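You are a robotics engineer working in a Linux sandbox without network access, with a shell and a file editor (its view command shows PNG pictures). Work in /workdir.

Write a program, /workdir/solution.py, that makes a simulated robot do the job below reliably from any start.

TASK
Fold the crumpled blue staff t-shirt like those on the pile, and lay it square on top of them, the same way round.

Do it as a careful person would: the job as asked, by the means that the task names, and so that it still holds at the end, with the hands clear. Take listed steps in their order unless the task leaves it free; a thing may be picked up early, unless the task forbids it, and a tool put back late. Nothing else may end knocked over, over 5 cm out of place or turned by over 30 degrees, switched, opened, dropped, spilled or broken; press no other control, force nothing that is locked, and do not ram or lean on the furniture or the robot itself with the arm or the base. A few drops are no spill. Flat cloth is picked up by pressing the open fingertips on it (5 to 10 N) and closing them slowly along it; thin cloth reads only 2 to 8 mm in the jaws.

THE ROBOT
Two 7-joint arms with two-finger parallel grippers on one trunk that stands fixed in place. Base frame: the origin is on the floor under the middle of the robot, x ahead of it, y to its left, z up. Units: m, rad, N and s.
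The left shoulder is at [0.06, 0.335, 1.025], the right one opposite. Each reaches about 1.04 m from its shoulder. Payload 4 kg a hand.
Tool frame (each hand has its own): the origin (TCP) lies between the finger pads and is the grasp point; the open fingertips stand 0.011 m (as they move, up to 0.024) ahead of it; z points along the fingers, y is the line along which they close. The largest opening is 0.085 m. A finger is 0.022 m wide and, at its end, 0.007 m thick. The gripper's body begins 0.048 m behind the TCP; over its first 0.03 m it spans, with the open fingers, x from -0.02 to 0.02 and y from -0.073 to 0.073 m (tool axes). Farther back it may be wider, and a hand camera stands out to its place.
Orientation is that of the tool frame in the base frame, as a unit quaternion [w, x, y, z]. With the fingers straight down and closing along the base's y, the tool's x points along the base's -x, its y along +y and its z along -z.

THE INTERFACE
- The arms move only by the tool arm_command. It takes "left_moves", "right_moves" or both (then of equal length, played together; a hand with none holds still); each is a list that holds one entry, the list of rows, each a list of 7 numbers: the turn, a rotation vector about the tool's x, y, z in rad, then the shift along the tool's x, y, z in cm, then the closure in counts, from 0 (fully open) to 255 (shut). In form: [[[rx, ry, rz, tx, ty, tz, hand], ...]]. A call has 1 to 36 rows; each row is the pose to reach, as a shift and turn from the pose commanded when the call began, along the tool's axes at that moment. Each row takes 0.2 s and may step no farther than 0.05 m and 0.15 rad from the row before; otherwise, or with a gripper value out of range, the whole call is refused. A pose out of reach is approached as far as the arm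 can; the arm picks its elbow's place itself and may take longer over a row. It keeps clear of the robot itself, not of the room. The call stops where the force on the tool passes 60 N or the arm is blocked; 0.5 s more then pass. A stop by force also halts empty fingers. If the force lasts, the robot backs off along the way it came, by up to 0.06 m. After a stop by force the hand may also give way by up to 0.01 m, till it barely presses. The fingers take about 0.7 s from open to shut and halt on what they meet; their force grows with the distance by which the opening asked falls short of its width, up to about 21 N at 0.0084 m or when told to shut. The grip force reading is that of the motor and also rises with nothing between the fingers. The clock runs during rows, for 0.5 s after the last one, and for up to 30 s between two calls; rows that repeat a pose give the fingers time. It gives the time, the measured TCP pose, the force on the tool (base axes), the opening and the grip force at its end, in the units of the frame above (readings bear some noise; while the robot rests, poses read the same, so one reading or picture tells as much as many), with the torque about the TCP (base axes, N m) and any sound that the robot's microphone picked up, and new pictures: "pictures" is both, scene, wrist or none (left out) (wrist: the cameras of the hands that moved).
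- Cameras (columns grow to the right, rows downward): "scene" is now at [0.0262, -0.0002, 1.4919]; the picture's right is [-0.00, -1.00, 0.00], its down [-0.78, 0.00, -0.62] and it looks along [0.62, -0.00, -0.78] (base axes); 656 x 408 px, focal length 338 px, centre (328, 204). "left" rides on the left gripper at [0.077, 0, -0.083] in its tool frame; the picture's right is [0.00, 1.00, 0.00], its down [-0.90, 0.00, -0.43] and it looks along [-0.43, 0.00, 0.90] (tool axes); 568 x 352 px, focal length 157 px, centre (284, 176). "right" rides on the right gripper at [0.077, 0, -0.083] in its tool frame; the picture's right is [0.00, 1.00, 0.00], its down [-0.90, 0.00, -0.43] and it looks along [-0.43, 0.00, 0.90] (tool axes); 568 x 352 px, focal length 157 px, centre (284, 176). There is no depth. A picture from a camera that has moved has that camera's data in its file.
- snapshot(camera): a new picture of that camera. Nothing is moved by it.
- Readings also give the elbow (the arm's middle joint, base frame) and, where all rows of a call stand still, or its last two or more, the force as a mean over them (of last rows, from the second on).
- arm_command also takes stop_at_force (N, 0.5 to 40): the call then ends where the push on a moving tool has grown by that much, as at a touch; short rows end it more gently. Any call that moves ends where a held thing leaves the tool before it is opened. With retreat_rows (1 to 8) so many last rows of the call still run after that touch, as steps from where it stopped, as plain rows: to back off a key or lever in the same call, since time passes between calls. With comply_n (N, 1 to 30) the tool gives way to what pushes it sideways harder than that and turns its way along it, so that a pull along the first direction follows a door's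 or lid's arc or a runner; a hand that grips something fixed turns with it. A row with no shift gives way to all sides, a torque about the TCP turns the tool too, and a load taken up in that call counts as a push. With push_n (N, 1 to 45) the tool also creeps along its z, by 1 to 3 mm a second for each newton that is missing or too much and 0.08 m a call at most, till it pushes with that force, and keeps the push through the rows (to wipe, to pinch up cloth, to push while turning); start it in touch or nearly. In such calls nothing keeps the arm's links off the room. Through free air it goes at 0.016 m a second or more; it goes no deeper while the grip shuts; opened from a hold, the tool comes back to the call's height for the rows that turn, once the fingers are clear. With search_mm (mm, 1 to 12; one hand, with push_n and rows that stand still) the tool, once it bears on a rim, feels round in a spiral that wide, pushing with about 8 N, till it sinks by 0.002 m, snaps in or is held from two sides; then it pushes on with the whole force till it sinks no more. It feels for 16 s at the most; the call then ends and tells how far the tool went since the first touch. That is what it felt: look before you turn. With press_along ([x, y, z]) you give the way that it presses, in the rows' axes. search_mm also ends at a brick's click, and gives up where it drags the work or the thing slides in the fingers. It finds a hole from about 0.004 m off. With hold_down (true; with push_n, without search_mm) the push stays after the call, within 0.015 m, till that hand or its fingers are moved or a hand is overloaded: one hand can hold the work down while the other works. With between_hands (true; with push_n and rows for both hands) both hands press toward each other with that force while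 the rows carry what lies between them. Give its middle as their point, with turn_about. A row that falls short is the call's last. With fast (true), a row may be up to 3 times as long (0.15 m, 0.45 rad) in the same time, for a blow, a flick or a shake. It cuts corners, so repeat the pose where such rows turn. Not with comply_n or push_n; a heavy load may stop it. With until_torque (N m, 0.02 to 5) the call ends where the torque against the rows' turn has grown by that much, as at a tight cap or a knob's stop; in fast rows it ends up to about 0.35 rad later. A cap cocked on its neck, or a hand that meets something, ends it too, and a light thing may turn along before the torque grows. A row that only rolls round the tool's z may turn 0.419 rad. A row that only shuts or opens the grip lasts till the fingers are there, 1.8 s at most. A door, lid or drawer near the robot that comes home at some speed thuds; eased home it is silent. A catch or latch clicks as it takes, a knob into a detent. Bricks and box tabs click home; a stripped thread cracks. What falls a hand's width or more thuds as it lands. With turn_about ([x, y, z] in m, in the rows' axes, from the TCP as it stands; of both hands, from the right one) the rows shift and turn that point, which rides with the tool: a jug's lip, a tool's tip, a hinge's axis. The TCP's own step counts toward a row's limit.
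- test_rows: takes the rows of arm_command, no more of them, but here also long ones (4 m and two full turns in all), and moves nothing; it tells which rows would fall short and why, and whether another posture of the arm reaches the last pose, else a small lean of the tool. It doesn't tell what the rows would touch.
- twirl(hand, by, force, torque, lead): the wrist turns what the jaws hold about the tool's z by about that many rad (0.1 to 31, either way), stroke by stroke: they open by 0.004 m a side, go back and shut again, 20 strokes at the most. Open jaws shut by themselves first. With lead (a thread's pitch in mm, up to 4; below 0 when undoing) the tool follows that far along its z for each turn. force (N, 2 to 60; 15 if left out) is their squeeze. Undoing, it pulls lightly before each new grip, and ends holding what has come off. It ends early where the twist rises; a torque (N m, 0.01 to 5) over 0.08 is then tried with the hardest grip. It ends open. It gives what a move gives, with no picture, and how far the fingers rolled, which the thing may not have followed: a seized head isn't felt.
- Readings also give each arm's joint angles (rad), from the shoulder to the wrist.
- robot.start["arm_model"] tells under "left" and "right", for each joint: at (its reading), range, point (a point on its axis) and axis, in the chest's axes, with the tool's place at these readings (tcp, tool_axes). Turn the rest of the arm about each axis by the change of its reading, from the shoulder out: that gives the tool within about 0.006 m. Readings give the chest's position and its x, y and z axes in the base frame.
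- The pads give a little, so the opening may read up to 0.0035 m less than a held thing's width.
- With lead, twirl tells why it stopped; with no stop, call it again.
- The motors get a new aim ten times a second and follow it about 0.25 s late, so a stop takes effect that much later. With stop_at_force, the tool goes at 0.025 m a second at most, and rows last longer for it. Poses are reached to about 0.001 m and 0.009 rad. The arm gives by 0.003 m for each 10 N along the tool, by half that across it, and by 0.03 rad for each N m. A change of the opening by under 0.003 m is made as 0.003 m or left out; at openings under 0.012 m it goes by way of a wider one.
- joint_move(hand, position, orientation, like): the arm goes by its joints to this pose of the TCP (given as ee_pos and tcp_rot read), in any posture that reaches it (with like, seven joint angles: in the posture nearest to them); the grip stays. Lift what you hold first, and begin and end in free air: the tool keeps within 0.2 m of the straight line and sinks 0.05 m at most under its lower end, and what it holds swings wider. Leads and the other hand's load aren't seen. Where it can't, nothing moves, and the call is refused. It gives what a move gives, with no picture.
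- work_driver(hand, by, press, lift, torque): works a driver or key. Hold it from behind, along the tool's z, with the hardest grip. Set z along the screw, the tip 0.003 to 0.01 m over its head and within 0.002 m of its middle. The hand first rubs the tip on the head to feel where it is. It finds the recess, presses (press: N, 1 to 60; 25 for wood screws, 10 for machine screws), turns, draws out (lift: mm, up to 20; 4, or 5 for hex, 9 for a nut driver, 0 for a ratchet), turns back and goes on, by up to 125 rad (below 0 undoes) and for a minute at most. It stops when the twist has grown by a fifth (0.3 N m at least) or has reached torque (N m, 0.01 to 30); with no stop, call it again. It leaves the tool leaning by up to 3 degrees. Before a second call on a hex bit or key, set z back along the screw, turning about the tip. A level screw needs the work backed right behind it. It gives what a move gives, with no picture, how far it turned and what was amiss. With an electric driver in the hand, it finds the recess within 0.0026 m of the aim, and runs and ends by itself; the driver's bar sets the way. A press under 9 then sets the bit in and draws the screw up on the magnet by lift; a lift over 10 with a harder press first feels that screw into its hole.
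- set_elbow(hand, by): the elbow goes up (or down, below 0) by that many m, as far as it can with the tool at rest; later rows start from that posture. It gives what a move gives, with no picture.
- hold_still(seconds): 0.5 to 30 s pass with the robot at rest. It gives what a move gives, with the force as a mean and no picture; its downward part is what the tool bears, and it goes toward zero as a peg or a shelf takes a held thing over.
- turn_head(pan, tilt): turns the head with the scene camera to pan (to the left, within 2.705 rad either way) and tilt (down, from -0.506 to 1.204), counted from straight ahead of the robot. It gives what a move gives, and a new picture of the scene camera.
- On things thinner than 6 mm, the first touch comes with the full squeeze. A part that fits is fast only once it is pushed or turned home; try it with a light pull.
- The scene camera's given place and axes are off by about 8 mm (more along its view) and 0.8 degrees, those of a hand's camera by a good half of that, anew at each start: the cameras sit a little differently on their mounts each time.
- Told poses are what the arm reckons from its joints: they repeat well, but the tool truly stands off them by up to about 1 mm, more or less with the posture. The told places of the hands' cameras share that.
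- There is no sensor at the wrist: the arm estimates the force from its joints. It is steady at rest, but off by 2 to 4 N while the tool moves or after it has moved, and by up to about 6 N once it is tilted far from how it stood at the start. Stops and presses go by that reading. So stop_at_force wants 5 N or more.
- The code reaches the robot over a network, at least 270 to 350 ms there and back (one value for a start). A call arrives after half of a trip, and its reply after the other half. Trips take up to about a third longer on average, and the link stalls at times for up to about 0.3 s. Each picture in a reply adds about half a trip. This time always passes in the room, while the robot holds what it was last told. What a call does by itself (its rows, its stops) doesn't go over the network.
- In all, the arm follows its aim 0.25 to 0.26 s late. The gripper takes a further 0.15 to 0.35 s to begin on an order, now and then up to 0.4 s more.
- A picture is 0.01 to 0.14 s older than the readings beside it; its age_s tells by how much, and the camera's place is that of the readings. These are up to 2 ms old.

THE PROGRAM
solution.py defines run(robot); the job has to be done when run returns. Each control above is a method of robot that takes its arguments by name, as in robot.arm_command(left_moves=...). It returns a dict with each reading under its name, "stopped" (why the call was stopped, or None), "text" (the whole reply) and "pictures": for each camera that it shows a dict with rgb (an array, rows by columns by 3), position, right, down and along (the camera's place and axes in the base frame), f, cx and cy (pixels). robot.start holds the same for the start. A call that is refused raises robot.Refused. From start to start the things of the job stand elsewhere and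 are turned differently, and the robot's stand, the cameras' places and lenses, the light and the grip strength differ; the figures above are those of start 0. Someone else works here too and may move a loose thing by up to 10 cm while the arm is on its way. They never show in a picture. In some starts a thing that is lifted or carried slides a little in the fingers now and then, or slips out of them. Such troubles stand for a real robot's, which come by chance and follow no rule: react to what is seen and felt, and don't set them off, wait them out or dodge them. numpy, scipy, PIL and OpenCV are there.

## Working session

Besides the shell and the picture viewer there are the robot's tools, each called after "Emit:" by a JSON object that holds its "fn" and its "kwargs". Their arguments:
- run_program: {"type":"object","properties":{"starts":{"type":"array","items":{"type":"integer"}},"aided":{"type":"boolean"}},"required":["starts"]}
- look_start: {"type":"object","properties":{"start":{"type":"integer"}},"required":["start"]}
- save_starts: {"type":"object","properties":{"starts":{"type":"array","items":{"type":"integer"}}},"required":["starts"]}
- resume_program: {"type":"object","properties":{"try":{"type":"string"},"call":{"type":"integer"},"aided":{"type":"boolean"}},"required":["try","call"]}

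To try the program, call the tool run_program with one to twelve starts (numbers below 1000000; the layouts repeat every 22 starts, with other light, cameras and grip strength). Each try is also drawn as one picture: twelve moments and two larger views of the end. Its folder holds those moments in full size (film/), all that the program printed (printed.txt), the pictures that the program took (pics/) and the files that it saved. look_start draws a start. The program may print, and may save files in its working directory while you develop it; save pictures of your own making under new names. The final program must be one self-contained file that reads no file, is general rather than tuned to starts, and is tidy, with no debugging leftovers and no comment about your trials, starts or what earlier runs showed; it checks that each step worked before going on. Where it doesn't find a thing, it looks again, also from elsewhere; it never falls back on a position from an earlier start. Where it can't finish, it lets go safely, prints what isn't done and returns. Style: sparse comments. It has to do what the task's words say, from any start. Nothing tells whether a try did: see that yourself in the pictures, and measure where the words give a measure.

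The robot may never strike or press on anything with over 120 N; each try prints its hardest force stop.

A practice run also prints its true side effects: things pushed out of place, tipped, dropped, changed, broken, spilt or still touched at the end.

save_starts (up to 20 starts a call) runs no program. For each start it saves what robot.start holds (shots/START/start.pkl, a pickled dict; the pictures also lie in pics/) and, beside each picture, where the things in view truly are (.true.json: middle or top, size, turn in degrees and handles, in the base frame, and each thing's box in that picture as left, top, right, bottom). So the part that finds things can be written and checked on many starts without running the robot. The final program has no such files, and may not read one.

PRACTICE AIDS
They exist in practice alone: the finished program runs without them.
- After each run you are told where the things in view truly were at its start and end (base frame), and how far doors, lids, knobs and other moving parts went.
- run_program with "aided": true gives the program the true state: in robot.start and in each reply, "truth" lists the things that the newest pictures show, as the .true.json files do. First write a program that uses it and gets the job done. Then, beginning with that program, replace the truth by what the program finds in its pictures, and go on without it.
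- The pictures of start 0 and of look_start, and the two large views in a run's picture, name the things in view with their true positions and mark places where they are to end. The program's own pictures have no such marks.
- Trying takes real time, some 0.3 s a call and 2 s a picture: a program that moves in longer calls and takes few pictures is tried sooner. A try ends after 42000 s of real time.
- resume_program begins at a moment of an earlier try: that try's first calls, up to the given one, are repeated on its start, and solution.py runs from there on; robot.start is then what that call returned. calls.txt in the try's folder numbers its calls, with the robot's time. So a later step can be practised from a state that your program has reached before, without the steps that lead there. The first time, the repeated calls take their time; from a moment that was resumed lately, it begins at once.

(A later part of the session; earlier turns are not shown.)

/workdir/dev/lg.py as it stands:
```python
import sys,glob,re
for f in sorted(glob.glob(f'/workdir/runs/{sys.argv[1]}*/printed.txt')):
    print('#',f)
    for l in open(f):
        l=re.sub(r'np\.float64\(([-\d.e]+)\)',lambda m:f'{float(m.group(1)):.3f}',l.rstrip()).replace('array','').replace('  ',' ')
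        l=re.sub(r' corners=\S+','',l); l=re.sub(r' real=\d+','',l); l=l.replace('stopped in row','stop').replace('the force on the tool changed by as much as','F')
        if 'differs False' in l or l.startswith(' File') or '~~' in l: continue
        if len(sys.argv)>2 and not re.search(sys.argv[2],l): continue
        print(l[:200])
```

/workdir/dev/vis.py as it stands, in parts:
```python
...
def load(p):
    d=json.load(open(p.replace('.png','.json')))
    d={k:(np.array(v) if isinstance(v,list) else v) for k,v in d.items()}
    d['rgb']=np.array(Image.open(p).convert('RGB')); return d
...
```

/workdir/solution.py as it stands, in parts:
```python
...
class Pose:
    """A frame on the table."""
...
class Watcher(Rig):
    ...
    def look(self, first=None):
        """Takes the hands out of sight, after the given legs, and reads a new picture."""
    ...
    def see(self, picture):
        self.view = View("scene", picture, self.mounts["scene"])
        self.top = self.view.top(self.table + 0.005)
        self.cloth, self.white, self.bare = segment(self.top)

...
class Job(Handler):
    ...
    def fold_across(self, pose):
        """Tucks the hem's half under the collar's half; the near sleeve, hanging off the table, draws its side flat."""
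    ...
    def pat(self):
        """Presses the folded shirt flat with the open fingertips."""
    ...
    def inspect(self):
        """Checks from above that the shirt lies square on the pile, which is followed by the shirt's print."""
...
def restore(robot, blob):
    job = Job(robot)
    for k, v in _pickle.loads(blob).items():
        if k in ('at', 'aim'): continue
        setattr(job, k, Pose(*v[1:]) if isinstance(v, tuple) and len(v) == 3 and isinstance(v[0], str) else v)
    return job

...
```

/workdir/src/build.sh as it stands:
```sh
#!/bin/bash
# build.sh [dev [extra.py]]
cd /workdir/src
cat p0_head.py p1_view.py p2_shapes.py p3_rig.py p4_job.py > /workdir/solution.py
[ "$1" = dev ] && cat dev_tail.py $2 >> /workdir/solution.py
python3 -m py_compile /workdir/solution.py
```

```bash
cd /workdir/src; ./build.sh dev; cat > t_mock2.py <<'EOF'
import sys,pickle,os; sys.path.insert(0,'/workdir/dev'); sys.path.insert(0,'/workdir')
from vis import load
from mock import Mock
import numpy as np
os.makedirs('/tmp/mock',exist_ok=True); os.chdir('/tmp/mock')
import solution as S
S.DEV_PICS=False
R='/workdir/runs/040_start11/'
class M(Mock):
    def __init__(m,i):
        super().__init__(i); m.w=0; m.scene=load(R+'pics/100_scene.png'); m.r['stopped']=None; m.r.pop('truth')
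    def arm_command(m,**k):
        r=super().arm_command(**k); r['stopped']=None; r['pictures']={'scene':m.scene}
        if k.get('pictures')=='wrist':
            r['pictures']={'right':load(f'{R}pics/{101+m.w%4}_right.png')}; m.w+=1
        return r
m=M(11); job=S.restore(m,open(R+'state_303.2.pkl','rb').read()); job.see(m.scene)
job.look(); job.pat(); job.under=None; job.inspect(); job.look()
job.fold_across(S.Pose([0.742,0.428],np.radians(89)))
job.fold_across(S.Pose([0.742,-0.18],np.radians(-92)))
EOF
python3 t_mock2.py | cut -c1-170 | sed 's/ real=[0-9]*//; s/ F=\[[^]]*\]//g' | tail -62
```

```text
[heights] t=11.1  | r [ 0.646 -0.106  1.085] e=0/0 g=85.0
[heights] t=12.8  | r [ 0.711 -0.201  1.085] e=0/0 g=85.0
[heights] t=14.5  | r [ 0.591 -0.241  1.085] e=0/0 g=85.0
  == heights [0.01  0.018 0.026 0.03  0.032 0.034]
[pat] t=16.8  | r [ 0.547 -0.284  0.818] e=0/0 g=31.7
[pat] t=18.9  | r [ 0.547 -0.284  0.79 ] e=0/0 g=31.7
[pat] t=20.2  | r [ 0.547 -0.284  0.85 ] e=0/0 g=31.7
[pat] t=22.3  | r [ 0.724 -0.23   0.818] e=0/0 g=31.7
[pat] t=24.4  | r [ 0.724 -0.23   0.79 ] e=0/0 g=31.7
[pat] t=25.7  | r [ 0.724 -0.23   0.85 ] e=0/0 g=31.7
[pat] t=27.0  | r [ 0.712 -0.191  0.818] e=0/0 g=31.7
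[pat] t=29.1  | r [ 0.712 -0.191  0.79 ] e=0/0 g=31.7
[pat] t=30.4  | r [ 0.712 -0.191  0.85 ] e=0/0 g=31.7
[pat] t=31.7  | r [ 0.677 -0.171  0.818] e=0/0 g=31.7
[pat] t=33.8  | r [ 0.677 -0.171  0.79 ] e=0/0 g=31.7
[pat] t=35.1  | r [ 0.677 -0.171  0.85 ] e=0/0 g=31.7
[pat] t=36.8  | r [ 0.708 -0.267  0.818] e=0/0 g=31.7
[pat] t=38.9  | r [ 0.708 -0.267  0.79 ] e=0/0 g=31.7
[pat] t=40.2  | r [ 0.708 -0.267  0.85 ] e=0/0 g=31.7
[pat] t=41.7  | r [ 0.753 -0.2    0.818] e=0/0 g=31.7
[pat] t=43.8  | r [ 0.753 -0.2    0.79 ] e=0/0 g=31.7
[pat] t=45.1  | r [ 0.753 -0.2    0.85 ] e=0/0 g=31.7
[pat] t=46.8  | r [ 0.669 -0.279  0.818] e=0/0 g=31.7
[pat] t=48.9  | r [ 0.669 -0.279  0.79 ] e=0/0 g=31.7
[pat] t=50.2  | r [ 0.669 -0.279  0.85 ] e=0/0 g=31.7
[pat] t=51.9  | r [ 0.64  -0.155  0.818] e=0/0 g=31.7
[pat] t=54.0  | r [ 0.64  -0.155  0.79 ] e=0/0 g=31.7
[pat] t=55.3  | r [ 0.64  -0.155  0.85 ] e=0/0 g=31.7
[pat] t=57.2  | r [ 0.763 -0.242  0.818] e=0/0 g=31.7
[pat] t=59.3  | r [ 0.763 -0.242  0.79 ] e=0/0 g=31.7
[pat] t=60.6  | r [ 0.763 -0.242  0.85 ] e=0/0 g=31.7
[mark] t=63.1  | r [ 0.596 -0.183  1.085] e=0/0 g=85.0
  == mark (array([ 0.652, -0.187]), np.float64(3.2)) 
[heights] t=64.6  | r [ 0.646 -0.106  1.085] e=0/0 g=85.0
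[heights] t=66.3  | r [ 0.711 -0.201  1.085] e=0/0 g=85.0
[heights] t=68.0  | r [ 0.591 -0.241  1.085] e=0/0 g=85.0
  == heights [0.01  0.018 0.026 0.03  0.032 0.034]
  == inspect None ((array([0.048, 0.002]), np.float64(-2.4)), (array([ 0.7  , -0.182]), np.float64(0.7)))
[look] t=71.3  | l [0.48 0.62 1.05] e=0/0 g=85.0 | r [ 0.42 -0.68  1.05] e=0/0 g=85.0
      corners=[[0.787,-0.287,0.755],[0.736,0.276,0.783],[0.634,0.24,0.749],[0.726,-0.309,0.754]] top_z=0.801 own_corners=[[0.64,-0.076,0.742],[0.647,-0.109,0.742],[0.588,
  == cross_spots ({'left': array([0.931, 0.08 ]), 'right': array([0.518, 0.087])}, {'left': np.float64(3.12413936106985), 'right': np.float64(-3.159045946109736)}) 
[grab] t=77.4  | l [0.931 0.08  0.841] e=0/0 g=50.0 | r [0.518 0.087 0.841] e=0/0 g=50.0
  == differs False 
[grab] t=78.9  | l [0.931 0.08  0.755] e=0/0 g=50.0 | r [0.518 0.087 0.755] e=0/0 g=50.0
[grab] t=80.2  | l [0.931 0.08  0.755] e=0/0 g=4.0 | r [0.518 0.087 0.755] e=0/0 g=4.0
[lift] t=83.9  | l [0.888 0.485 1.126] e=0/0 g=4.0 | r [0.466 0.485 1.126] e=0/0 g=4.0
[stretch] t=85.2  | l [0.894 0.485 1.126] e=0/0 g=4.0 | r [0.46  0.485 1.126] e=0/0 g=4.0
[lay] t=88.9  | l [0.892 0.085 0.789] e=0/0 g=4.0 | r [0.461 0.085 0.789] e=0/0 g=4.0
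[lay] t=90.2  | l [0.892 0.035 0.762] e=0/0 g=4.0 | r [0.461 0.035 0.762] e=0/0 g=4.0
[look] t=95.3  | l [0.48 0.62 1.05] e=0/0 g=41.7 | r [ 0.42 -0.68  1.05] e=0/0 g=41.7
      corners=[[0.787,-0.287,0.755],[0.736,0.276,0.783],[0.634,0.24,0.749],[0.726,-0.309,0.754]] top_z=0.801 own_corners=[[0.64,-0.076,0.742],[0.647,-0.109,0.742],[0.588,
  == cross_spots ({'left': array([0.949, 0.158]), 'right': array([0.536, 0.172])}, {'left': np.float64(3.1066860685499065), 'right': np.float64(-3.1764992386296798)}) 
[grab] t=100.2  | l [0.949 0.158 0.841] e=0/0 g=50.0 | r [0.536 0.172 0.841] e=0/0 g=50.0
  == differs False 
[grab] t=101.7  | l [0.949 0.158 0.755] e=0/0 g=50.0 | r [0.536 0.172 0.755] e=0/0 g=50.0
[grab] t=103.0  | l [0.949 0.158 0.755] e=0/0 g=4.0 | r [0.536 0.172 0.755] e=0/0 g=4.0
[lift] t=106.5  | l [ 0.888 -0.07   1.126] e=0/0 g=4.0 | r [ 0.466 -0.07   1.126] e=0/0 g=4.0
[stretch] t=107.8  | l [ 0.894 -0.07   1.126] e=0/0 g=4.0 | r [ 0.46  -0.07   1.126] e=0/0 g=4.0
[lay] t=111.5  | l [0.892 0.33  0.789] e=0/0 g=4.0 | r [0.462 0.33  0.789] e=0/0 g=4.0
[lay] t=112.8  | l [0.892 0.38  0.762] e=0/0 g=4.0 | r [0.462 0.38  0.762] e=0/0 g=4.0
[look] t=119.3  | l [0.48 0.62 1.05] e=0/0 g=41.7 | r [ 0.42 -0.68  1.05] e=0/0 g=41.7
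      corners=[[0.787,-0.287,0.755],[0.736,0.276,0.783],[0.634,0.24,0.749],[0.726,-0.309,0.754]] top_z=0.801 own_corners=[[0.64,-0.076,0.742],[0.647,-0.109,0.742],[0.588,
```

```bash
cd /workdir; cp solution.py dev/sol_042.py
```

```text
(no output)
```

Emit:
{"fn": "run_program", "kwargs": {"starts": [44,48,54,50,52,61], "aided": true}}

```text
start 44: the program ran to its end; ended at 511 s after 140 calls; force stops 0; side effects: none; picture: runs/042_start44/film.png
truly, at the start (base frame, m): blue staff t-shirt middle [0.627, 0.056, 0.761], its own corners (two of the hem, then the upper outer ends) [[0.542, -0.045, 0.742], [0.545, -0.078, 0.742], [0.507, 0.159, 0.742], [0.59, 0.282, 0.747]], the middle of its top edge [0.721, 0.218, 0.745], 27% lying open
truly, at the end (base frame, m): blue staff t-shirt middle [0.691, -0.5, 0.789], its own corners (two of the hem, then the upper outer ends) [[0.834, -0.453, 0.781], [0.832, -0.55, 0.781], [0.747, -0.484, 0.78], [0.742, -0.54, 0.795]], the middle of its top edge [0.873, -0.51, 0.781], 30% lying open; folded blue t-shirt middle [0.708, -0.503, 0.769], turned -92.0 degrees; folded blue t-shirt middle [0.713, -0.51, 0.749], turned -94.0 degrees
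=468.9 real=5806 stopped in row 6 (right hand): the force on the tool changed by as much as was asked; the  | r [ 0.753 -0.238  0.797] e=0/5 F=[-1.  0.  4.] g=31.5
[pat] t=470.2 real=5822  | r [ 0.752 -0.238  0.849] e=2/2 F=[-0.  0. -0.] g=31.5
[mark] t=472.8 real=5824  | r [ 0.595 -0.182  1.083] e=2/3 F=[-1.  1.  1.] g=85.1
  == mark (array([ 0.653, -0.184]), np.float64(0.1)) 
[heights] t=474.5 real=5825  | r [ 0.644 -0.107  1.083] e=3/3 F=[-1.  0.  1.] g=85.1
[heights] t=476.5 real=5827  | r [ 0.712 -0.203  1.085] e=1/2 F=[-0.  0. -0.] g=85.1
[heights] t=478.7 real=5828  | r [ 0.591 -0.242  1.085] e=1/0 F=[ 0.  1. -0.] g=85.1
  == heights [0.016 0.024 0.026 0.028 0.03  0.032]
  == inspect None ((array([0.047, 0.002]), np.float64(0.5)), (array([ 0.7  , -0.182]), np.float64(0.6)))
[slide_pile] t=482.4 real=5830  | r [0.701 0.009 0.859] e=1/4 F=[1. 0. 1.] g=85.1
  == differs False 
[slide_pile] t=484.5 real=5832  | r [0.702 0.008 0.766] e=1/7 F=[ 1. -0.  1.] g=85.1
[slide_pile] t=486.0 real=5832  | r [0.702 0.008 0.745] e=5/6 F=[ 0. -0.  6.] g=85.5
[slide_pile] t=492.3 real=5896  | r [ 0.715 -0.357  0.738] e=4/4 F=[-0.  4.  4.] g=85.1
[look] t=496.2 real=5922  | l [0.481 0.62  1.051] e=1/11 F=[ 1. -1.  0.] g=41.4 | r [ 0.42  -0.683  1.047] e=4/9 F=[1. 1. 1.] g=85.1
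      corners=[[0.858,-0.359,0.789],[0.542,-0.352,0.804],[0.522,-0.628,0.797],[0.856,-0.645,0.79]] top_z=0.814 own_corners=[[0.834,-0.453,0.781],[0.832,-0.55,0.781],[0.747,-0.484,0.78],[0.742,-0.54,0.795]] lies_open=0.3 neck=[0.873,-0.51,0.781]
      pile [0.708, -0.503, 0.769] -92.0
[mark] t=500.1 real=5924  | r [ 0.604 -0.503  1.084] e=1/3 F=[-2.  1.  1.] g=85.1
  == mark (array([ 0.66 , -0.491]), np.float64(-2.8)) 
  == inspect None ((array([0.047, 0.002]), np.float64(0.5)), (array([ 0.707, -0.491]), np.float64(-2.3)))
[look] t=502.7 real=5927  | l [0.481 0.62  1.051] e=1/11 F=[-0.  0.  0.] g=41.4 | r [ 0.419 -0.681  1.049] e=1/3 F=[ 0.  1. -0.] g=85.1
      corners=[[0.858,-0.359,0.789],[0.542,-0.352,0.804],[0.522,-0.628,0.797],[0.856,-0.645,0.79]] top_z=0.814 own_corners=[[0.834,-0.453,0.781],[0.832,-0.55,0.781],[0.747,-0.484,0.78],[0.742,-0.54,0.795]] lies_open=0.3 neck=[0.873,-0.51,0.781]
      pile [0.708, -0.503, 0.769] -92.0
[closeups] t=507.9 real=5930  | r [ 0.42  -0.681  1.05 ] e=1/3 F=[1. 0. 0.] g=85.1 | l [ 0.701 -0.092  0.947] e=6/8 F=[ 1. -1.  0.] g=82.8
[closeups] t=510.2 real=5932  | l [ 0.707 -0.091  0.8  ] e=0/8 F=[ 1. -1. -1.] g=82.8
Done: the shirt lies folded on the pile.

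start 48: the program ran to its end; ended at 1409 s after 472 calls; force stops 0; side effects: none; picture: runs/042_start48/film.png
truly, at the start (base frame, m): blue staff t-shirt middle [0.617, 0.06, 0.761], its own corners (two of the hem, then the upper outer ends) [[0.527, -0.037, 0.742], [0.53, -0.071, 0.742], [0.501, 0.168, 0.742], [0.589, 0.287, 0.747]], the middle of its top edge [0.717, 0.218, 0.745], 27% lying open; folded blue t-shirt middle [0.71, -0.504, 0.769], turned -89.0 degrees
truly, at the end (base frame, m): blue staff t-shirt middle [0.608, 0.175, 0.78], its own corners (two of the hem, then the upper outer ends) [[0.662, 0.085, 0.76], [0.665, 0.208, 0.751], [0.662, 0.123, 0.741], [0.727, 0.181, 0.741]], the middle of its top edge [0.621, 0.136, 0.79], 13% lying open; folded blue t-shirt middle [0.706, -0.503, 0.769], turned -91.0 degrees
rab] t=1369.7 real=8476  | r [ 0.58  -0.275  0.82 ] e=1/6 F=[-1.  0. -0.] g=56.8
[grab] t=1371.0 real=8477  | r [ 0.58  -0.275  0.789] e=0/6 F=[-1. -1.  0.] g=56.8
[grab] t=1373.5 real=8479  | r [ 0.58  -0.275  0.786] e=0/6 F=[-0. -1.  2.] g=0.0
[grab] t=1375.5 real=8481  | r [ 0.579 -0.275  0.819] e=1/3 F=[-0. -0. -1.] g=63.6
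[grab] t=1376.8 real=8482  | r [ 0.58  -0.275  0.788] e=1/4 F=[-1.  1.  1.] g=63.6
[grab] t=1379.0 real=8484  | r [ 0.58  -0.275  0.786] e=0/3 F=[-1.  1.  1.] g=0.0
[grab] t=1380.6 real=8486  | r [ 0.579 -0.275  0.82 ] e=1/4 F=[-1. -0. -0.] g=70.4
[recover] t=1384.5 real=8488  | l [0.479 0.62  1.049] e=1/2 F=[ 0. -1.  1.] g=65.6 | r [ 0.42 -0.68  1.05] e=0/8 F=[-0. -1. -0.] g=65.6
[look] t=1385.8 real=8489  | l [0.479 0.62  1.049] e=1/2 F=[ 0. -1.  1.] g=65.6 | r [ 0.42  -0.681  1.049] e=1/4 F=[-0. -1.  0.] g=65.6
      corners=[[0.727,0.181,0.741],[0.563,0.328,0.755],[0.509,0.178,0.761],[0.614,0.05,0.798]] top_z=0.865 own_corners=[[0.662,0.085,0.76],[0.665,0.208,0.751],[0.662,0.123,0.741],[0.727,0.181,0.741]] lies_open=0.13 neck=[0.621,0.136,0.79]
Attempt 6 failed: the shirt would not come off the pile
Not done: the shirt does not lie neatly folded on the pile.
[recover] t=1387.6 real=8490  | l [0.479 0.62  1.049] e=1/2 F=[-0. -1.  1.] g=65.6 | r [ 0.42  -0.681  1.049] e=2/4 F=[-0. -1.  0.] g=65.6
[look] t=1389.0 real=8492  | l [0.479 0.62  1.049] e=1/2 F=[-0. -1.  1.] g=65.6 | r [ 0.42  -0.681  1.049] e=2/4 F=[-0. -1. -0.] g=65.6
      corners=[[0.727,0.181,0.741],[0.563,0.328,0.755],[0.509,0.178,0.761],[0.614,0.05,0.798]] top_z=0.865 own_corners=[[0.662,0.085,0.76],[0.665,0.208,0.751],[0.662,0.123,0.741],[0.727,0.181,0.741]] lies_open=0.13 neck=[0.621,0.136,0.79]
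[slide_pile] t=1394.0 real=8495  | r [0.702 0.004 0.861] e=1/5 F=[-1. -0. -1.] g=84.8
  == differs False 
[slide_pile] t=1395.9 real=8496  | r [0.703 0.004 0.767] e=1/8 F=[-1. -1.  1.] g=84.8
[slide_pile] t=1397.4 real=8497  | r [0.703 0.004 0.745] e=5/4 F=[-2. -1.  5.] g=85.6
[slide_pile] t=1403.5 real=8505  | r [ 0.715 -0.356  0.737] e=3/2 F=[-2.  4.  3.] g=85.2
[look] t=1408.2 real=8509  | l [0.479 0.62  1.049] e=1/2 F=[ 1. -1.  0.] g=65.6 | r [ 0.421 -0.682  1.046] e=5/3 F=[-0. -1. -1.] g=84.8
      corners=[[0.727,0.181,0.741],[0.563,0.328,0.755],[0.509,0.178,0.761],[0.614,0.05,0.798]] top_z=0.865 own_corners=[[0.662,0.085,0.76],[0.665,0.208,0.751],[0.662,0.123,0.741],[0.727,0.181,0.741]] lies_open=0.13 neck=[0.621,0.136,0.79]
      pile [0.706, -0.503, 0.769] -91.0

start 54: the program ran to its end; ended at 574 s after 135 calls; force stops 0; side effects: none; picture: runs/042_start54/film.png
truly, at the start (base frame, m): blue staff t-shirt middle [0.67, 0.052, 0.761], its own corners (two of the hem, then the upper outer ends) [[0.589, -0.052, 0.742], [0.594, -0.086, 0.742], [0.546, 0.15, 0.742], [0.624, 0.276, 0.747]], the middle of its top edge [0.757, 0.217, 0.745], 27% lying open
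truly, at the end (base frame, m): blue staff t-shirt middle [0.731, 0.117, 0.742], its own corners (two of the hem, then the upper outer ends) [[0.511, -0.234, 0.745], [0.95, -0.24, 0.753], [0.89, 0.321, 0.75], [0.448, 0.27, 0.664]], the middle of its top edge [0.74, 0.417, 0.742], 88% lying open; folded blue t-shirt middle [0.71, -0.504, 0.769], turned -89.0 degrees
06 0.071 0.847] e=23/20 F=[-1.  2. -2.] g=49.2
  == differs False 
Attempt 5 failed: the cloth is out of reach
[recover] t=556.2 real=6151  | l [0.479 0.62  1.048] e=2/7 F=[1. 1. 2.] g=65.6 | r [ 0.419 -0.68   1.049] e=2/9 F=[-0.  3.  0.] g=65.2
[look] t=557.5 real=6153  | l [0.48  0.621 1.05 ] e=1/7 F=[0. 1. 0.] g=65.6 | r [ 0.419 -0.68   1.049] e=2/9 F=[-0.  3. -0.] g=65.2
      corners=[[0.95,-0.24,0.753],[0.968,0.366,0.744],[0.475,0.339,0.738],[0.49,-0.233,0.742]] top_z=0.762 own_corners=[[0.511,-0.234,0.745],[0.95,-0.24,0.753],[0.89,0.321,0.75],[0.448,0.27,0.664]] lies_open=0.88 neck=[0.74,0.417,0.742]
      pile [0.71, -0.504, 0.769] -89.0
  == lying_flat (array([0.734, 0.432]), np.float64(88.6)) 
  == cross_spots ({'left': array([0.92 , 0.082]), 'right': array([0.51 , 0.092])}, {'left': np.float64(3.116559369074941), 'right': np.float64(-3.1666259381046453)}) 
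  == sweep_flap False 
  == spread (array([0.734, 0.432]), np.float64(88.6)) 
  == cross_spots ({'left': array([0.92 , 0.082]), 'right': array([0.51 , 0.092])}, {'left': np.float64(3.116559369074941), 'right': np.float64(-3.1666259381046453)}) 
      SAID left hand out of reach, approached as far as the arm can: row 17 (row 17: joint 1 at its end (1 is at the shoulder); short by 0.029 m and 0.017 rad) left joints allow a turn about the tool's z of: [3.84, -2.269] right joints allow a turn about the tool's z of: [3.142, -4.887]
      SAID left hand out of reach, approached as far as the arm can: row 1 (row 1: joint 1 at its end (1 is at the shoulder); short by 0.034 m and 0.035 rad) left joints allow a turn about the tool's z of: [3.84, -2.269] right joints allow a turn about the tool's z of: [2.967, -4.887]
[grab] t=564.8 real=6158  | l [0.88  0.134 0.862] e=0/56 F=[1. 1. 2.] g=51.6 | r [0.507 0.07  0.847] e=23/18 F=[-1.  2. -2.] g=50.8
  == differs False 
Attempt 6 failed: the cloth is out of reach
Not done: the shirt does not lie neatly folded on the pile.
[recover] t=572.0 real=6163  | l [0.478 0.62  1.048] e=3/7 F=[ 1.  0. -1.] g=65.6 | r [ 0.423 -0.681  1.047] e=4/10 F=[ 1.  1. -1.] g=64.8
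[look] t=573.2 real=6164  | l [0.481 0.62  1.05 ] e=1/5 F=[0. 1. 1.] g=65.6 | r [ 0.42 -0.68  1.05] e=0/10 F=[ 1.  1. -2.] g=64.8
      corners=[[0.95,-0.24,0.753],[0.968,0.366,0.744],[0.475,0.339,0.738],[0.49,-0.233,0.742]] top_z=0.762 own_corners=[[0.511,-0.234,0.745],[0.95,-0.24,0.753],[0.89,0.321,0.75],[0.448,0.27,0.664]] lies_open=0.88 neck=[0.74,0.417,0.742]
      pile [0.71, -0.504, 0.769] -89.0

start 50: the program ran to its end; ended at 114 s after 80 calls; force stops 0; side effects: none; picture: runs/042_start50/film.png
truly, at the start (base frame, m): blue staff t-shirt middle [0.671, 0.152, 0.761], its own corners (two of the hem, then the upper outer ends) [[0.572, 0.064, 0.742], [0.571, 0.031, 0.742], [0.567, 0.271, 0.742], [0.667, 0.381, 0.747]], the middle of its top edge [0.787, 0.298, 0.745], 27% lying open
truly, at the end (base frame, m): blue staff t-shirt middle [0.671, 0.152, 0.761], its own corners (two of the hem, then the upper outer ends) [[0.572, 0.064, 0.742], [0.571, 0.031, 0.742], [0.567, 0.271, 0.742], [0.667, 0.381, 0.747]], the middle of its top edge [0.787, 0.298, 0.745], 27% lying open; folded blue t-shirt middle [0.71, -0.404, 0.769], turned -89.0 degrees; folded blue t-shirt middle [0.716, -0.412, 0.749], turned -91.0 degrees
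 turn about the tool's z of: [6.283, 0.0]
      SAID left hand out of reach, approached as far as the arm can: row 1 (row 1: joint 6, 7 at its end (1 is at the shoulder); short by 0.045 m and 0.14 rad) left joints allow a turn about the tool's z of: [6.283, 0.0]
      SAID left hand out of reach, approached as far as the arm can: row 1 (row 1: joint 6, 7 at its end (1 is at the shoulder); short by 0.041 m and 0.105 rad) left joints allow a turn about the tool's z of: [6.283, 0.0]
[feel_table] t=99.6 real=110  | l [0.56  0.334 1.007] e=0/704 F=[0. 1. 1.] g=0.0
      SAID left hand out of reach, approached as far as the arm can: row 1 (row 1: joint 6, 7 at its end (1 is at the shoulder); short by 0.001 m and 0.14 rad) left joints allow a turn about the tool's z of: [6.283, 0.0]
      SAID left hand out of reach, approached as far as the arm can: row 1 (row 1: joint 6, 7 at its end (1 is at the shoulder); short by 0.002 m and 0.14 rad) left joints allow a turn about the tool's z of: [6.283, 0.0]
      SAID left hand out of reach, approached as far as the arm can: row 1 (row 1: joint 6, 7 at its end (1 is at the shoulder); short by 0.003 m and 0.14 rad) left joints allow a turn about the tool's z of: [6.283, 0.0]
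      SAID left hand out of reach, approached as far as the arm can: row 1 (row 1: joint 6, 7 at its end (1 is at the shoulder); short by 0.004 m and 0.14 rad) left joints allow a turn about the tool's z of: [6.283, 0.0]
      SAID left hand out of reach, approached as far as the arm can: row 1 (row 1: joint 6, 7 at its end (1 is at the shoulder); short by 0.004 m and 0.14 rad) left joints allow a turn about the tool's z of: [6.283, 0.0]
      SAID left hand out of reach, approached as far as the arm can: row 1 (row 1: joint 6, 7 at its end (1 is at the shoulder); short by 0.005 m and 0.14 rad) left joints allow a turn about the tool's z of: [6.283, 0.0]
      SAID left hand out of reach, approached as far as the arm can: row 1 (row 1: joint 6, 7 at its end (1 is at the shoulder); short by 0.006 m and 0.14 rad) left joints allow a turn about the tool's z of: [6.283, 0.0]
      SAID left hand out of reach, approached as far as the arm can: row 1 (row 1: joint 6, 7 at its end (1 is at the shoulder); short by 0.007 m and 0.122 rad) left joints allow a turn about the tool's z of: [6.283, 0.0]
[feel_table] t=107.8 real=117 the arms fall short | l [0.554 0.339 1.003] e=0/662 F=[0. 1. 0.] g=0.0
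Not done: the shirt is untouched, as the pile is not to be seen

start 52: the program ran to its end; ended at 369 s after 113 calls; force stops 0; side effects: none; picture: runs/042_start52/film.png
truly, at the start (base frame, m): blue staff t-shirt middle [0.645, -0.013, 0.761], its own corners (two of the hem, then the upper outer ends) [[0.56, -0.115, 0.742], [0.564, -0.148, 0.742], [0.524, 0.089, 0.742], [0.606, 0.212, 0.747]], the middle of its top edge [0.737, 0.15, 0.745], 27% lying open; folded blue t-shirt middle [0.71, -0.554, 0.769], turned -89.0 degrees; folded blue t-shirt middle [0.716, -0.562, 0.749], turned -91.0 degrees
truly, at the end (base frame, m): blue staff t-shirt middle [0.686, -0.564, 0.79], its own corners (two of the hem, then the upper outer ends) [[0.826, -0.502, 0.781], [0.802, -0.575, 0.784], [0.744, -0.524, 0.78], [0.746, -0.592, 0.792]], the middle of its top edge [0.873, -0.568, 0.781], 30% lying open; folded blue t-shirt middle [0.712, -0.548, 0.769], turned -91.0 degrees; folded blue t-shirt middle [0.717, -0.555, 0.749], turned -94.0 degrees
 as much as was asked; the  | r [ 0.555 -0.278  0.798] e=0/7 F=[0. 1. 3.] g=32.0
[pat] t=327.3 real=4220  | r [ 0.554 -0.278  0.848] e=2/6 F=[-0.  1. -0.] g=31.5
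[mark] t=329.6 real=4225  | r [ 0.599 -0.184  1.086] e=1/6 F=[ 0.  2. -0.] g=85.3
  == mark (array([ 0.663, -0.191]), np.float64(-0.4)) 
[heights] t=331.3 real=4226  | r [ 0.649 -0.109  1.085] e=0/7 F=[ 1. -1. -2.] g=85.3
[heights] t=333.2 real=4228  | r [ 0.715 -0.204  1.085] e=1/8 F=[ 0.  1. -0.] g=85.3
[heights] t=335.2 real=4230  | r [ 0.595 -0.244  1.085] e=1/8 F=[ 1.  1. -1.] g=85.3
  == heights [0.01  0.018 0.022 0.026 0.03  0.032]
  == inspect None ((array([0.04 , 0.007]), np.float64(0.1)), (array([ 0.703, -0.184]), np.float64(-0.3)))
[slide_pile] t=339.0 real=4233  | r [0.706 0.006 0.861] e=1/6 F=[-1.  0.  0.] g=85.3
  == differs False 
[slide_pile] t=340.8 real=4234  | r [0.706 0.007 0.767] e=1/9 F=[-1.  1.  1.] g=85.3
[slide_pile] t=342.3 real=4235  | r [0.706 0.006 0.745] e=5/6 F=[ 0. -1.  4.] g=85.5
[slide_pile] t=349.0 real=4355  | r [ 0.719 -0.401  0.738] e=5/12 F=[2. 4. 4.] g=85.5
[look] t=352.6 real=4367  | l [0.48 0.62 1.05] e=1/7 F=[1. 0. 0.] g=41.5 | r [ 0.42  -0.685  1.046] e=6/4 F=[ 1. -1. -0.] g=85.3
      corners=[[0.864,-0.699,0.791],[0.861,-0.422,0.798],[0.535,-0.426,0.802],[0.518,-0.689,0.794]] top_z=0.814 own_corners=[[0.826,-0.502,0.781],[0.802,-0.575,0.784],[0.744,-0.524,0.78],[0.746,-0.592,0.792]] lies_open=0.3 neck=[0.873,-0.568,0.781]
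      pile [0.712, -0.548, 0.769] -91.0
      pile [0.717, -0.555, 0.749] -94.0
[mark] t=356.7 real=4370  | r [ 0.606 -0.547  1.084] e=1/7 F=[-2.  0. -2.] g=85.3
  == mark (array([ 0.671, -0.554]), np.float64(-1.6)) 
  == inspect None ((array([0.04 , 0.007]), np.float64(0.1)), (array([ 0.711, -0.548]), np.float64(-1.5)))
[look] t=360.1 real=4373  | l [0.48 0.62 1.05] e=0/5 F=[1. 0. 0.] g=41.5 | r [ 0.421 -0.679  1.05 ] e=1/7 F=[ 0. -1.  0.] g=85.3
      corners=[[0.864,-0.699,0.791],[0.861,-0.422,0.798],[0.535,-0.426,0.802],[0.518,-0.689,0.794]] top_z=0.814 own_corners=[[0.826,-0.502,0.781],[0.802,-0.575,0.784],[0.744,-0.524,0.78],[0.746,-0.592,0.792]] lies_open=0.3 neck=[0.873,-0.568,0.781]
      pile [0.712, -0.548, 0.769] -91.0
      pile [0.717, -0.555, 0.749] -94.0
[closeups] t=365.6 real=4376  | r [ 0.42  -0.679  1.049] e=1/7 F=[-0. -1. -0.] g=85.3 | l [ 0.708 -0.148  0.954] e=4/7 F=[-1. -0. -1.] g=82.8
[closeups] t=368.4 real=4379  | l [ 0.711 -0.15   0.8  ] e=2/3 F=[ 1.  0. -1.] g=82.8
Done: the shirt lies folded on the pile.

start 61: the program ran to its end; ended at 384 s after 113 calls; force stops 0; side effects: none; picture: runs/042_start61/film.png
truly, at the start (base frame, m): blue staff t-shirt middle [0.684, 0.048, 0.761], its own corners (two of the hem, then the upper outer ends) [[0.618, -0.066, 0.742], [0.627, -0.099, 0.742], [0.548, 0.128, 0.742], [0.608, 0.264, 0.747]], the middle of its top edge [0.748, 0.224, 0.745], 27% lying open; folded blue t-shirt middle [0.71, -0.504, 0.769], turned -89.0 degrees; folded blue t-shirt middle [0.716, -0.512, 0.749], turned -91.0 degrees
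truly, at the end (base frame, m): blue staff t-shirt middle [0.696, -0.509, 0.79], its own corners (two of the hem, then the upper outer ends) [[0.848, -0.454, 0.781], [0.834, -0.531, 0.79], [0.747, -0.466, 0.78], [0.746, -0.541, 0.787]], the middle of its top edge [0.874, -0.518, 0.781], 29% lying open; folded blue t-shirt middle [0.712, -0.5, 0.769], turned -91.0 degrees; folded blue t-shirt middle [0.717, -0.507, 0.749], turned -93.0 degrees
4197  | r [ 0.558 -0.264  0.817] e=2/4 F=[ 1. -1.  1.] g=31.1
[pat] t=338.8 real=4242 stopped in row 6 (right hand): the force on the tool changed by as much as was asked; the  | r [ 0.559 -0.264  0.797] e=0/4 F=[ 1. -2.  5.] g=31.1
[pat] t=340.1 real=4275  | r [ 0.558 -0.265  0.849] e=2/6 F=[ 2. -3.  0.] g=31.1
[mark] t=343.2 real=4281  | r [ 0.598 -0.182  1.083] e=3/6 F=[-0. -1.  1.] g=85.1
  == mark (array([ 0.66 , -0.189]), np.float64(0.2)) 
[heights] t=345.7 real=4283  | r [ 0.648 -0.106  1.085] e=1/4 F=[ 1. -1.  1.] g=85.1
[heights] t=348.3 real=4285  | r [ 0.714 -0.2    1.086] e=1/4 F=[ 0. -1.  1.] g=85.1
[heights] t=350.3 real=4287  | r [ 0.594 -0.24   1.086] e=1/5 F=[ 1. -0.  1.] g=85.1
  == heights [0.016 0.022 0.026 0.03  0.032 0.034]
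  == inspect None ((array([0.042, 0.008]), np.float64(0.1)), (array([ 0.703, -0.181]), np.float64(0.2)))
[slide_pile] t=354.1 real=4290  | r [0.704 0.009 0.86 ] e=1/4 F=[ 1. -1. -1.] g=85.1
  == differs False 
[slide_pile] t=356.2 real=4292  | r [0.704 0.009 0.765] e=1/6 F=[ 0. -1.  0.] g=85.1
[slide_pile] t=357.7 real=4293  | r [0.704 0.009 0.746] e=6/10 F=[-2. -2.  8.] g=85.5
[slide_pile] t=364.0 real=4399  | r [ 0.718 -0.354  0.738] e=5/6 F=[0. 6. 6.] g=85.5
[look] t=368.7 real=4413  | l [0.481 0.62  1.05 ] e=1/5 F=[ 3. -3. -2.] g=42.5 | r [ 0.421 -0.684  1.047] e=6/9 F=[ 1. -1.  0.] g=85.1
      corners=[[0.867,-0.378,0.789],[0.544,-0.368,0.81],[0.528,-0.632,0.795],[0.863,-0.648,0.796]] top_z=0.812 own_corners=[[0.848,-0.454,0.781],[0.834,-0.531,0.79],[0.747,-0.466,0.78],[0.746,-0.541,0.787]] lies_open=0.29 neck=[0.874,-0.518,0.781]
[mark] t=373.4 real=4417  | r [ 0.604 -0.502  1.085] e=1/3 F=[ 0. -1.  1.] g=85.1
  == mark (array([ 0.669, -0.501]), np.float64(-2.7)) 
  == inspect None ((array([0.042, 0.008]), np.float64(0.1)), (array([ 0.711, -0.495]), np.float64(-2.6)))
[look] t=376.2 real=4419  | l [0.48  0.621 1.05 ] e=1/5 F=[ 3. -3. -2.] g=42.5 | r [ 0.419 -0.681  1.051] e=1/5 F=[ 1. -2.  0.] g=85.1
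      corners=[[0.867,-0.378,0.789],[0.544,-0.368,0.81],[0.528,-0.632,0.795],[0.863,-0.648,0.796]] top_z=0.812 own_corners=[[0.848,-0.454,0.781],[0.834,-0.531,0.79],[0.747,-0.466,0.78],[0.746,-0.541,0.787]] lies_open=0.29 neck=[0.874,-0.518,0.781]
[closeups] t=380.7 real=4422  | r [ 0.419 -0.681  1.051] e=2/5 F=[ 1. -1.  0.] g=85.1 | l [ 0.71  -0.095  0.951] e=2/5 F=[-0. -2. -1.] g=83.3
[closeups] t=383.5 real=4424  | l [ 0.71  -0.096  0.802] e=3/6 F=[ 1. -1. -0.] g=83.3
Done: the shirt lies folded on the pile.
```

```bash
cd /workdir; cp -r runs/042_start50/pics dev/pics50; python3 dev/lg.py 042_start50 | grep -v SAID | cut -c1-200; python3 dev/lg.py 042_start50 | grep SAID | head -5; ls runs/042_start50/pics | grep png | tr '\n' ' '; python3 - <<'EOF'
from PIL import Image
import glob
fs=sorted(glob.glob('/workdir/runs/042_start50/pics/*.png'))[:9]
W=Image.new('RGB',(3*568,3*355))
for k,f in enumerate(fs): W.paste(Image.open(f).resize((568,352)),(568*(k%3),355*(k//3)))
W.save('/workdir/pics/t.png'); print([f[-14:] for f in fs])
EOF
```

```text
# /workdir/runs/042_start50/printed.txt
[survey] t=5.0 | l [0.64 0.161 1.041] e=1/2 F=[-1. 0. 0.] g=85.1 | r [ 0.66 -0.418 1.04 ] e=2/0 F=[1. 1. 0.] g=85.1
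[survey] t=7.6 | l [0.638 0.161 1.04 ] e=2/3038 F=[0. 1. 0.] g=85.1 | r [ 0.66 -0.42  1.041] e=1/2905 F=[-1. -0. 0.] g=85.1
[survey] t=17.5 the arms fall short | l [0.626 0.182 1.035] e=0/1926 F=[ 1. 1. -0.] g=85.1 | r [ 0.623 -0.459 1.042] e=0/1067 F=[1. 1. 2.] g=85.1
 == differs True
[survey] t=31.1 the arms fall short | l [0.621 0.187 1.032] e=24/901 F=[-1. 1. 0.] g=85.1 | r [ 0.63 -0.437 1.041] e=0/131 F=[-1. 1. 1.] g=85.1
[survey] t=42.2 the arms fall short | l [0.616 0.194 1.029] e=0/1812 F=[0. 0. 0.] g=85.1 | r [ 0.635 -0.421 1.041] e=0/587 F=[-0. 1. 1.] g=85.1
[survey] t=52.1 the arms fall short | l [0.599 0.234 1.026] e=0/1170 F=[1. 0. 0.] g=85.1 | r [ 0.574 -0.494 1.043] e=0/45 F=[ 1. -0. 0.] g=85.1
 == differs True
[survey] t=65.7 the arms fall short | l [0.595 0.234 1.024] e=0/201 F=[0. 1. 1.] g=85.1 | r [ 0.605 -0.496 1.042] e=18/351 F=[-0. -0. -0.] g=85.1
[survey] t=76.6 the arms fall short | l [0.59 0.236 1.021] e=0/1122 F=[ 0. -1. 1.] g=85.1 | r [ 0.628 -0.497 1.041] e=10/419 F=[0. 1. 0.] g=85.1
[survey] t=87.0 the arms fall short | l [0.559 0.327 1.024] e=0/737 F=[-1. -0. 1.] g=85.1 | r [ 0.529 -0.587 1.047] e=0/64 F=[-1. 0. 2.] g=85.1
[feel_table] t=99.6 | l [0.56 0.334 1.007] e=0/704 F=[0. 1. 1.] g=0.0
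[feel_table] t=107.8 the arms fall short | l [0.554 0.339 1.003] e=0/662 F=[0. 1. 0.] g=0.0
Not done: the shirt is untouched, as the pile is not to be seen
   SAID left hand out of reach, approached as far as the arm can: row 2 (row 2: joint 6, 7 at its end (1 is at the shoulder); short by 0.002 m and 0.14 rad) left joints allow a turn about the tool's z
   SAID left hand out of reach, approached as far as the arm can: row 1 (row 1: joint 6, 7 at its end (1 is at the shoulder); short by 0.001 m and 0.14 rad) left joints allow a turn about the tool's z
   SAID left hand out of reach, approached as far as the arm can: row 1 (row 1: joint 6, 7 at its end (1 is at the shoulder); short by 0.002 m and 0.122 rad) left joints allow a turn about the tool's 
   SAID left hand out of reach, approached as far as the arm can: row 1 (row 1: joint 6, 7 at its end (1 is at the shoulder); short by 0.004 m and 0.122 rad) left joints allow a turn about the tool's 
   SAID left hand out of reach, approached as far as the arm can: row 1 (row 1: joint 6, 7 at its end (1 is at the shoulder); short by 0.006 m and 0.122 rad) left joints allow a turn about the tool's 
000_left.png 000_right.png 000_scene.png 001_scene.png 002_left.png 002_right.png 003_left.png 003_right.png 005_scene.png 006_scene.png 007_scene.png 008_scene.png 009_scene.png 010_scene.png 011_scene.png 012_scene.png 013_scene.png 014_left.png 014_right.png 015_left.png 015_right.png 016_left.png 016_right.png 017_left.png 017_right.png 019_left.png 019_right.png 020_left.png 020_right.png 021_left.png 021_right.png 022_left.png 022_right.png 024_left.png 024_right.png 025_left.png 025_right.png 026_left.png 026_right.png 027_left.png 027_right.png 029_left.png 029_right.png 030_left.png 030_right.png 031_left.png 031_right.png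 032_left.png 032_right.png 034_scene.png 035_scene.png 036_scene.png 037_scene.png 038_scene.png 039_scene.png 040_scene.png 041_scene.png 042_scene.png 043_left.png 043_right.png 044_left.png 044_right.png 045_left.png 045_right.png 046_left.png 046_right.png 048_left.png 048_right.png 049_left.png 049_right.png 050_left.png 050_right.png 051_left.png 051_right.png 053_left.png 053_right.png 054_left.png 054_right.png 055_left.png 055_right.png 056_left.png 056_right.png 058_left.png 058_right.png 059_left.png 059_right.png 060_left.png 060_right.png 061_left.png 061_right.png 063_scene.png 064_scene.png 065_scene.png 066_scene.png 067_scene.png 068_scene.png 069_scene.png 070_scene.png 090_scene.png 091_scene.png 092_scene.png ['s/000_left.png', '/000_right.png', '/000_scene.png', '/001_scene.png', 's/002_left.png', '/002_right.png', 's/003_left.png', '/003_right.png', '/005_scene.png']
```

View /workdir/pics/t.png

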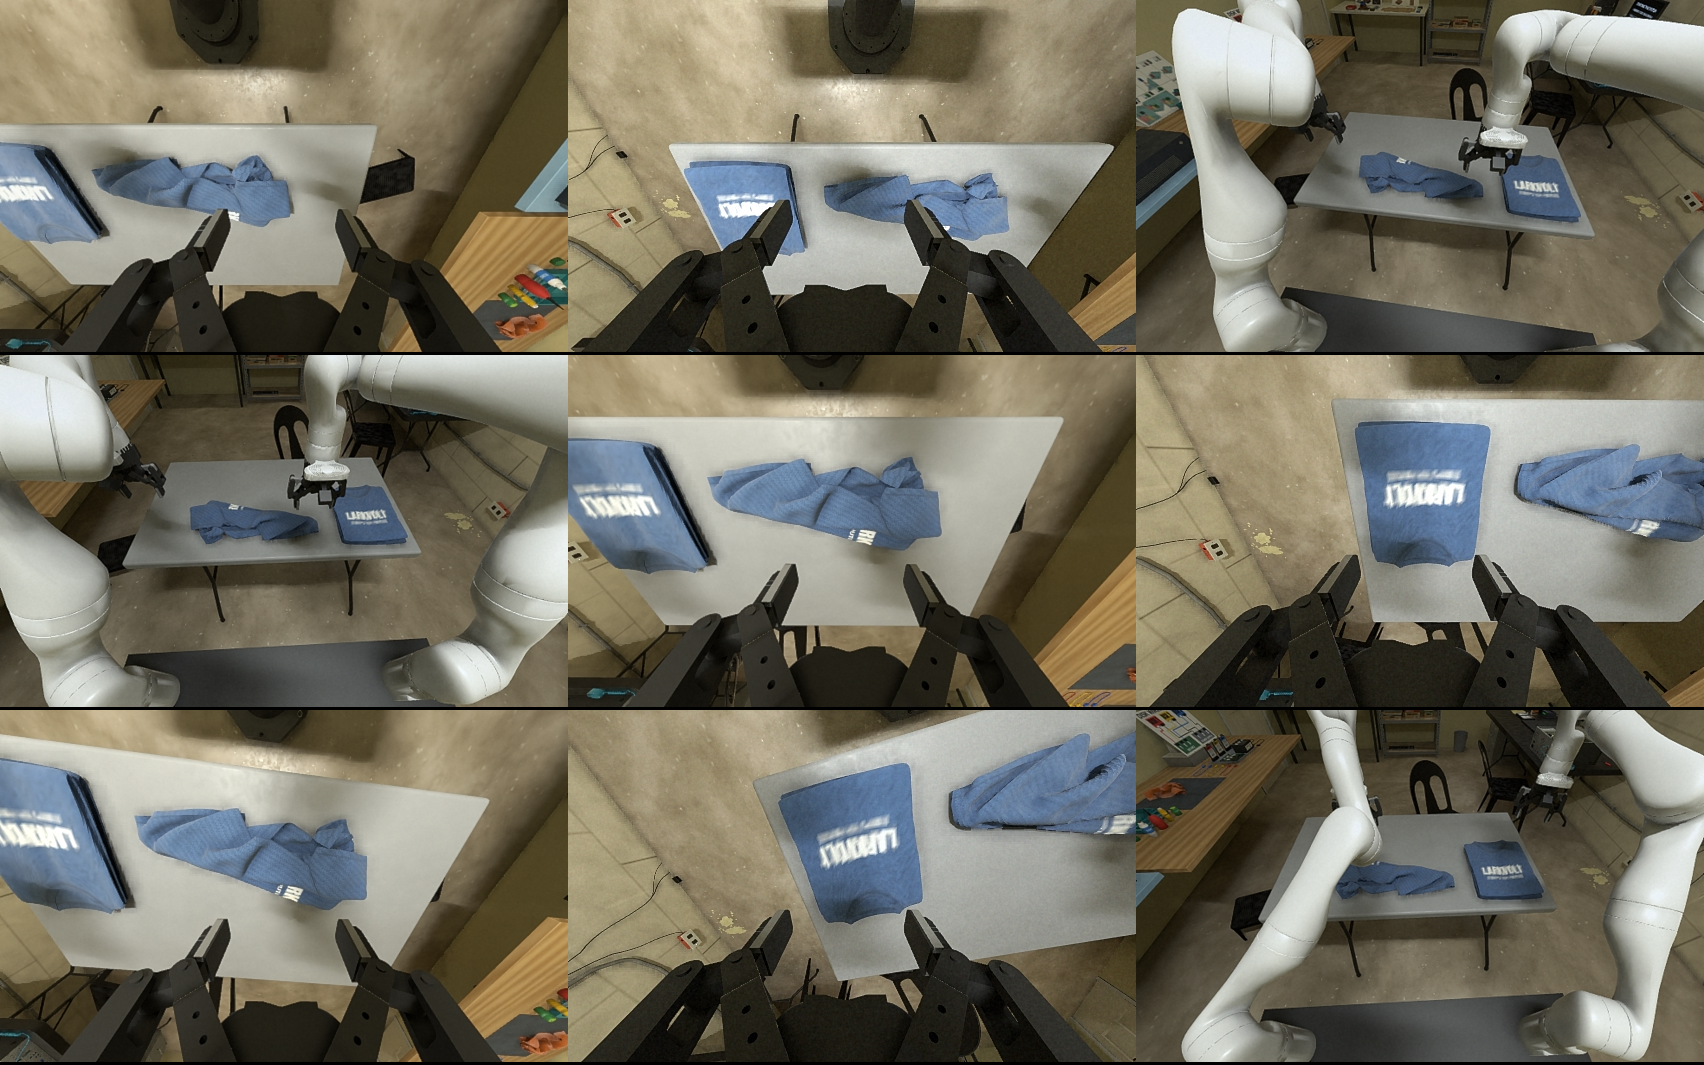

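Emit:
{"fn": "save_starts", "kwargs": {"starts": [50,54,48,28,44,52,61,72,94,116,138,74,96,57,79,101,36,58,80,66]}}

```text
shots/50: start.pkl, pics/000_scene.true.json, pics/000_right.true.json, pics/000_left.true.json
shots/54: start.pkl, pics/000_scene.true.json, pics/000_right.true.json, pics/000_left.true.json
shots/48: start.pkl, pics/000_scene.true.json, pics/000_right.true.json, pics/000_left.true.json
shots/28: start.pkl, pics/000_scene.true.json, pics/000_right.true.json, pics/000_left.true.json
shots/44: start.pkl, pics/000_scene.true.json, pics/000_right.true.json, pics/000_left.true.json
shots/52: start.pkl, pics/000_scene.true.json, pics/000_right.true.json, pics/000_left.true.json
shots/61: start.pkl, pics/000_scene.true.json, pics/000_right.true.json, pics/000_left.true.json
shots/72: start.pkl, pics/000_scene.true.json, pics/000_right.true.json, pics/000_left.true.json
shots/94: start.pkl, pics/000_scene.true.json, pics/000_right.true.json, pics/000_left.true.json
shots/116: start.pkl, pics/000_scene.true.json, pics/000_right.true.json, pics/000_left.true.json
shots/138: start.pkl, pics/000_scene.true.json, pics/000_right.true.json, pics/000_left.true.json
shots/74: start.pkl, pics/000_scene.true.json, pics/000_right.true.json, pics/000_left.true.json
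shots/96: start.pkl, pics/000_scene.true.json, pics/000_right.true.json, pics/000_left.true.json
shots/57: start.pkl, pics/000_scene.true.json, pics/000_right.true.json, pics/000_left.true.json
shots/79: start.pkl, pics/000_scene.true.json, pics/000_right.true.json, pics/000_left.true.json
shots/101: start.pkl, pics/000_scene.true.json, pics/000_right.true.json, pics/000_left.true.json
shots/36: start.pkl, pics/000_scene.true.json, pics/000_right.true.json, pics/000_left.true.json
shots/58: start.pkl, pics/000_scene.true.json, pics/000_right.true.json, pics/000_left.true.json
shots/80: start.pkl, pics/000_scene.true.json, pics/000_right.true.json, pics/000_left.true.json
shots/66: start.pkl, pics/000_scene.true.json, pics/000_right.true.json, pics/000_left.true.json
```

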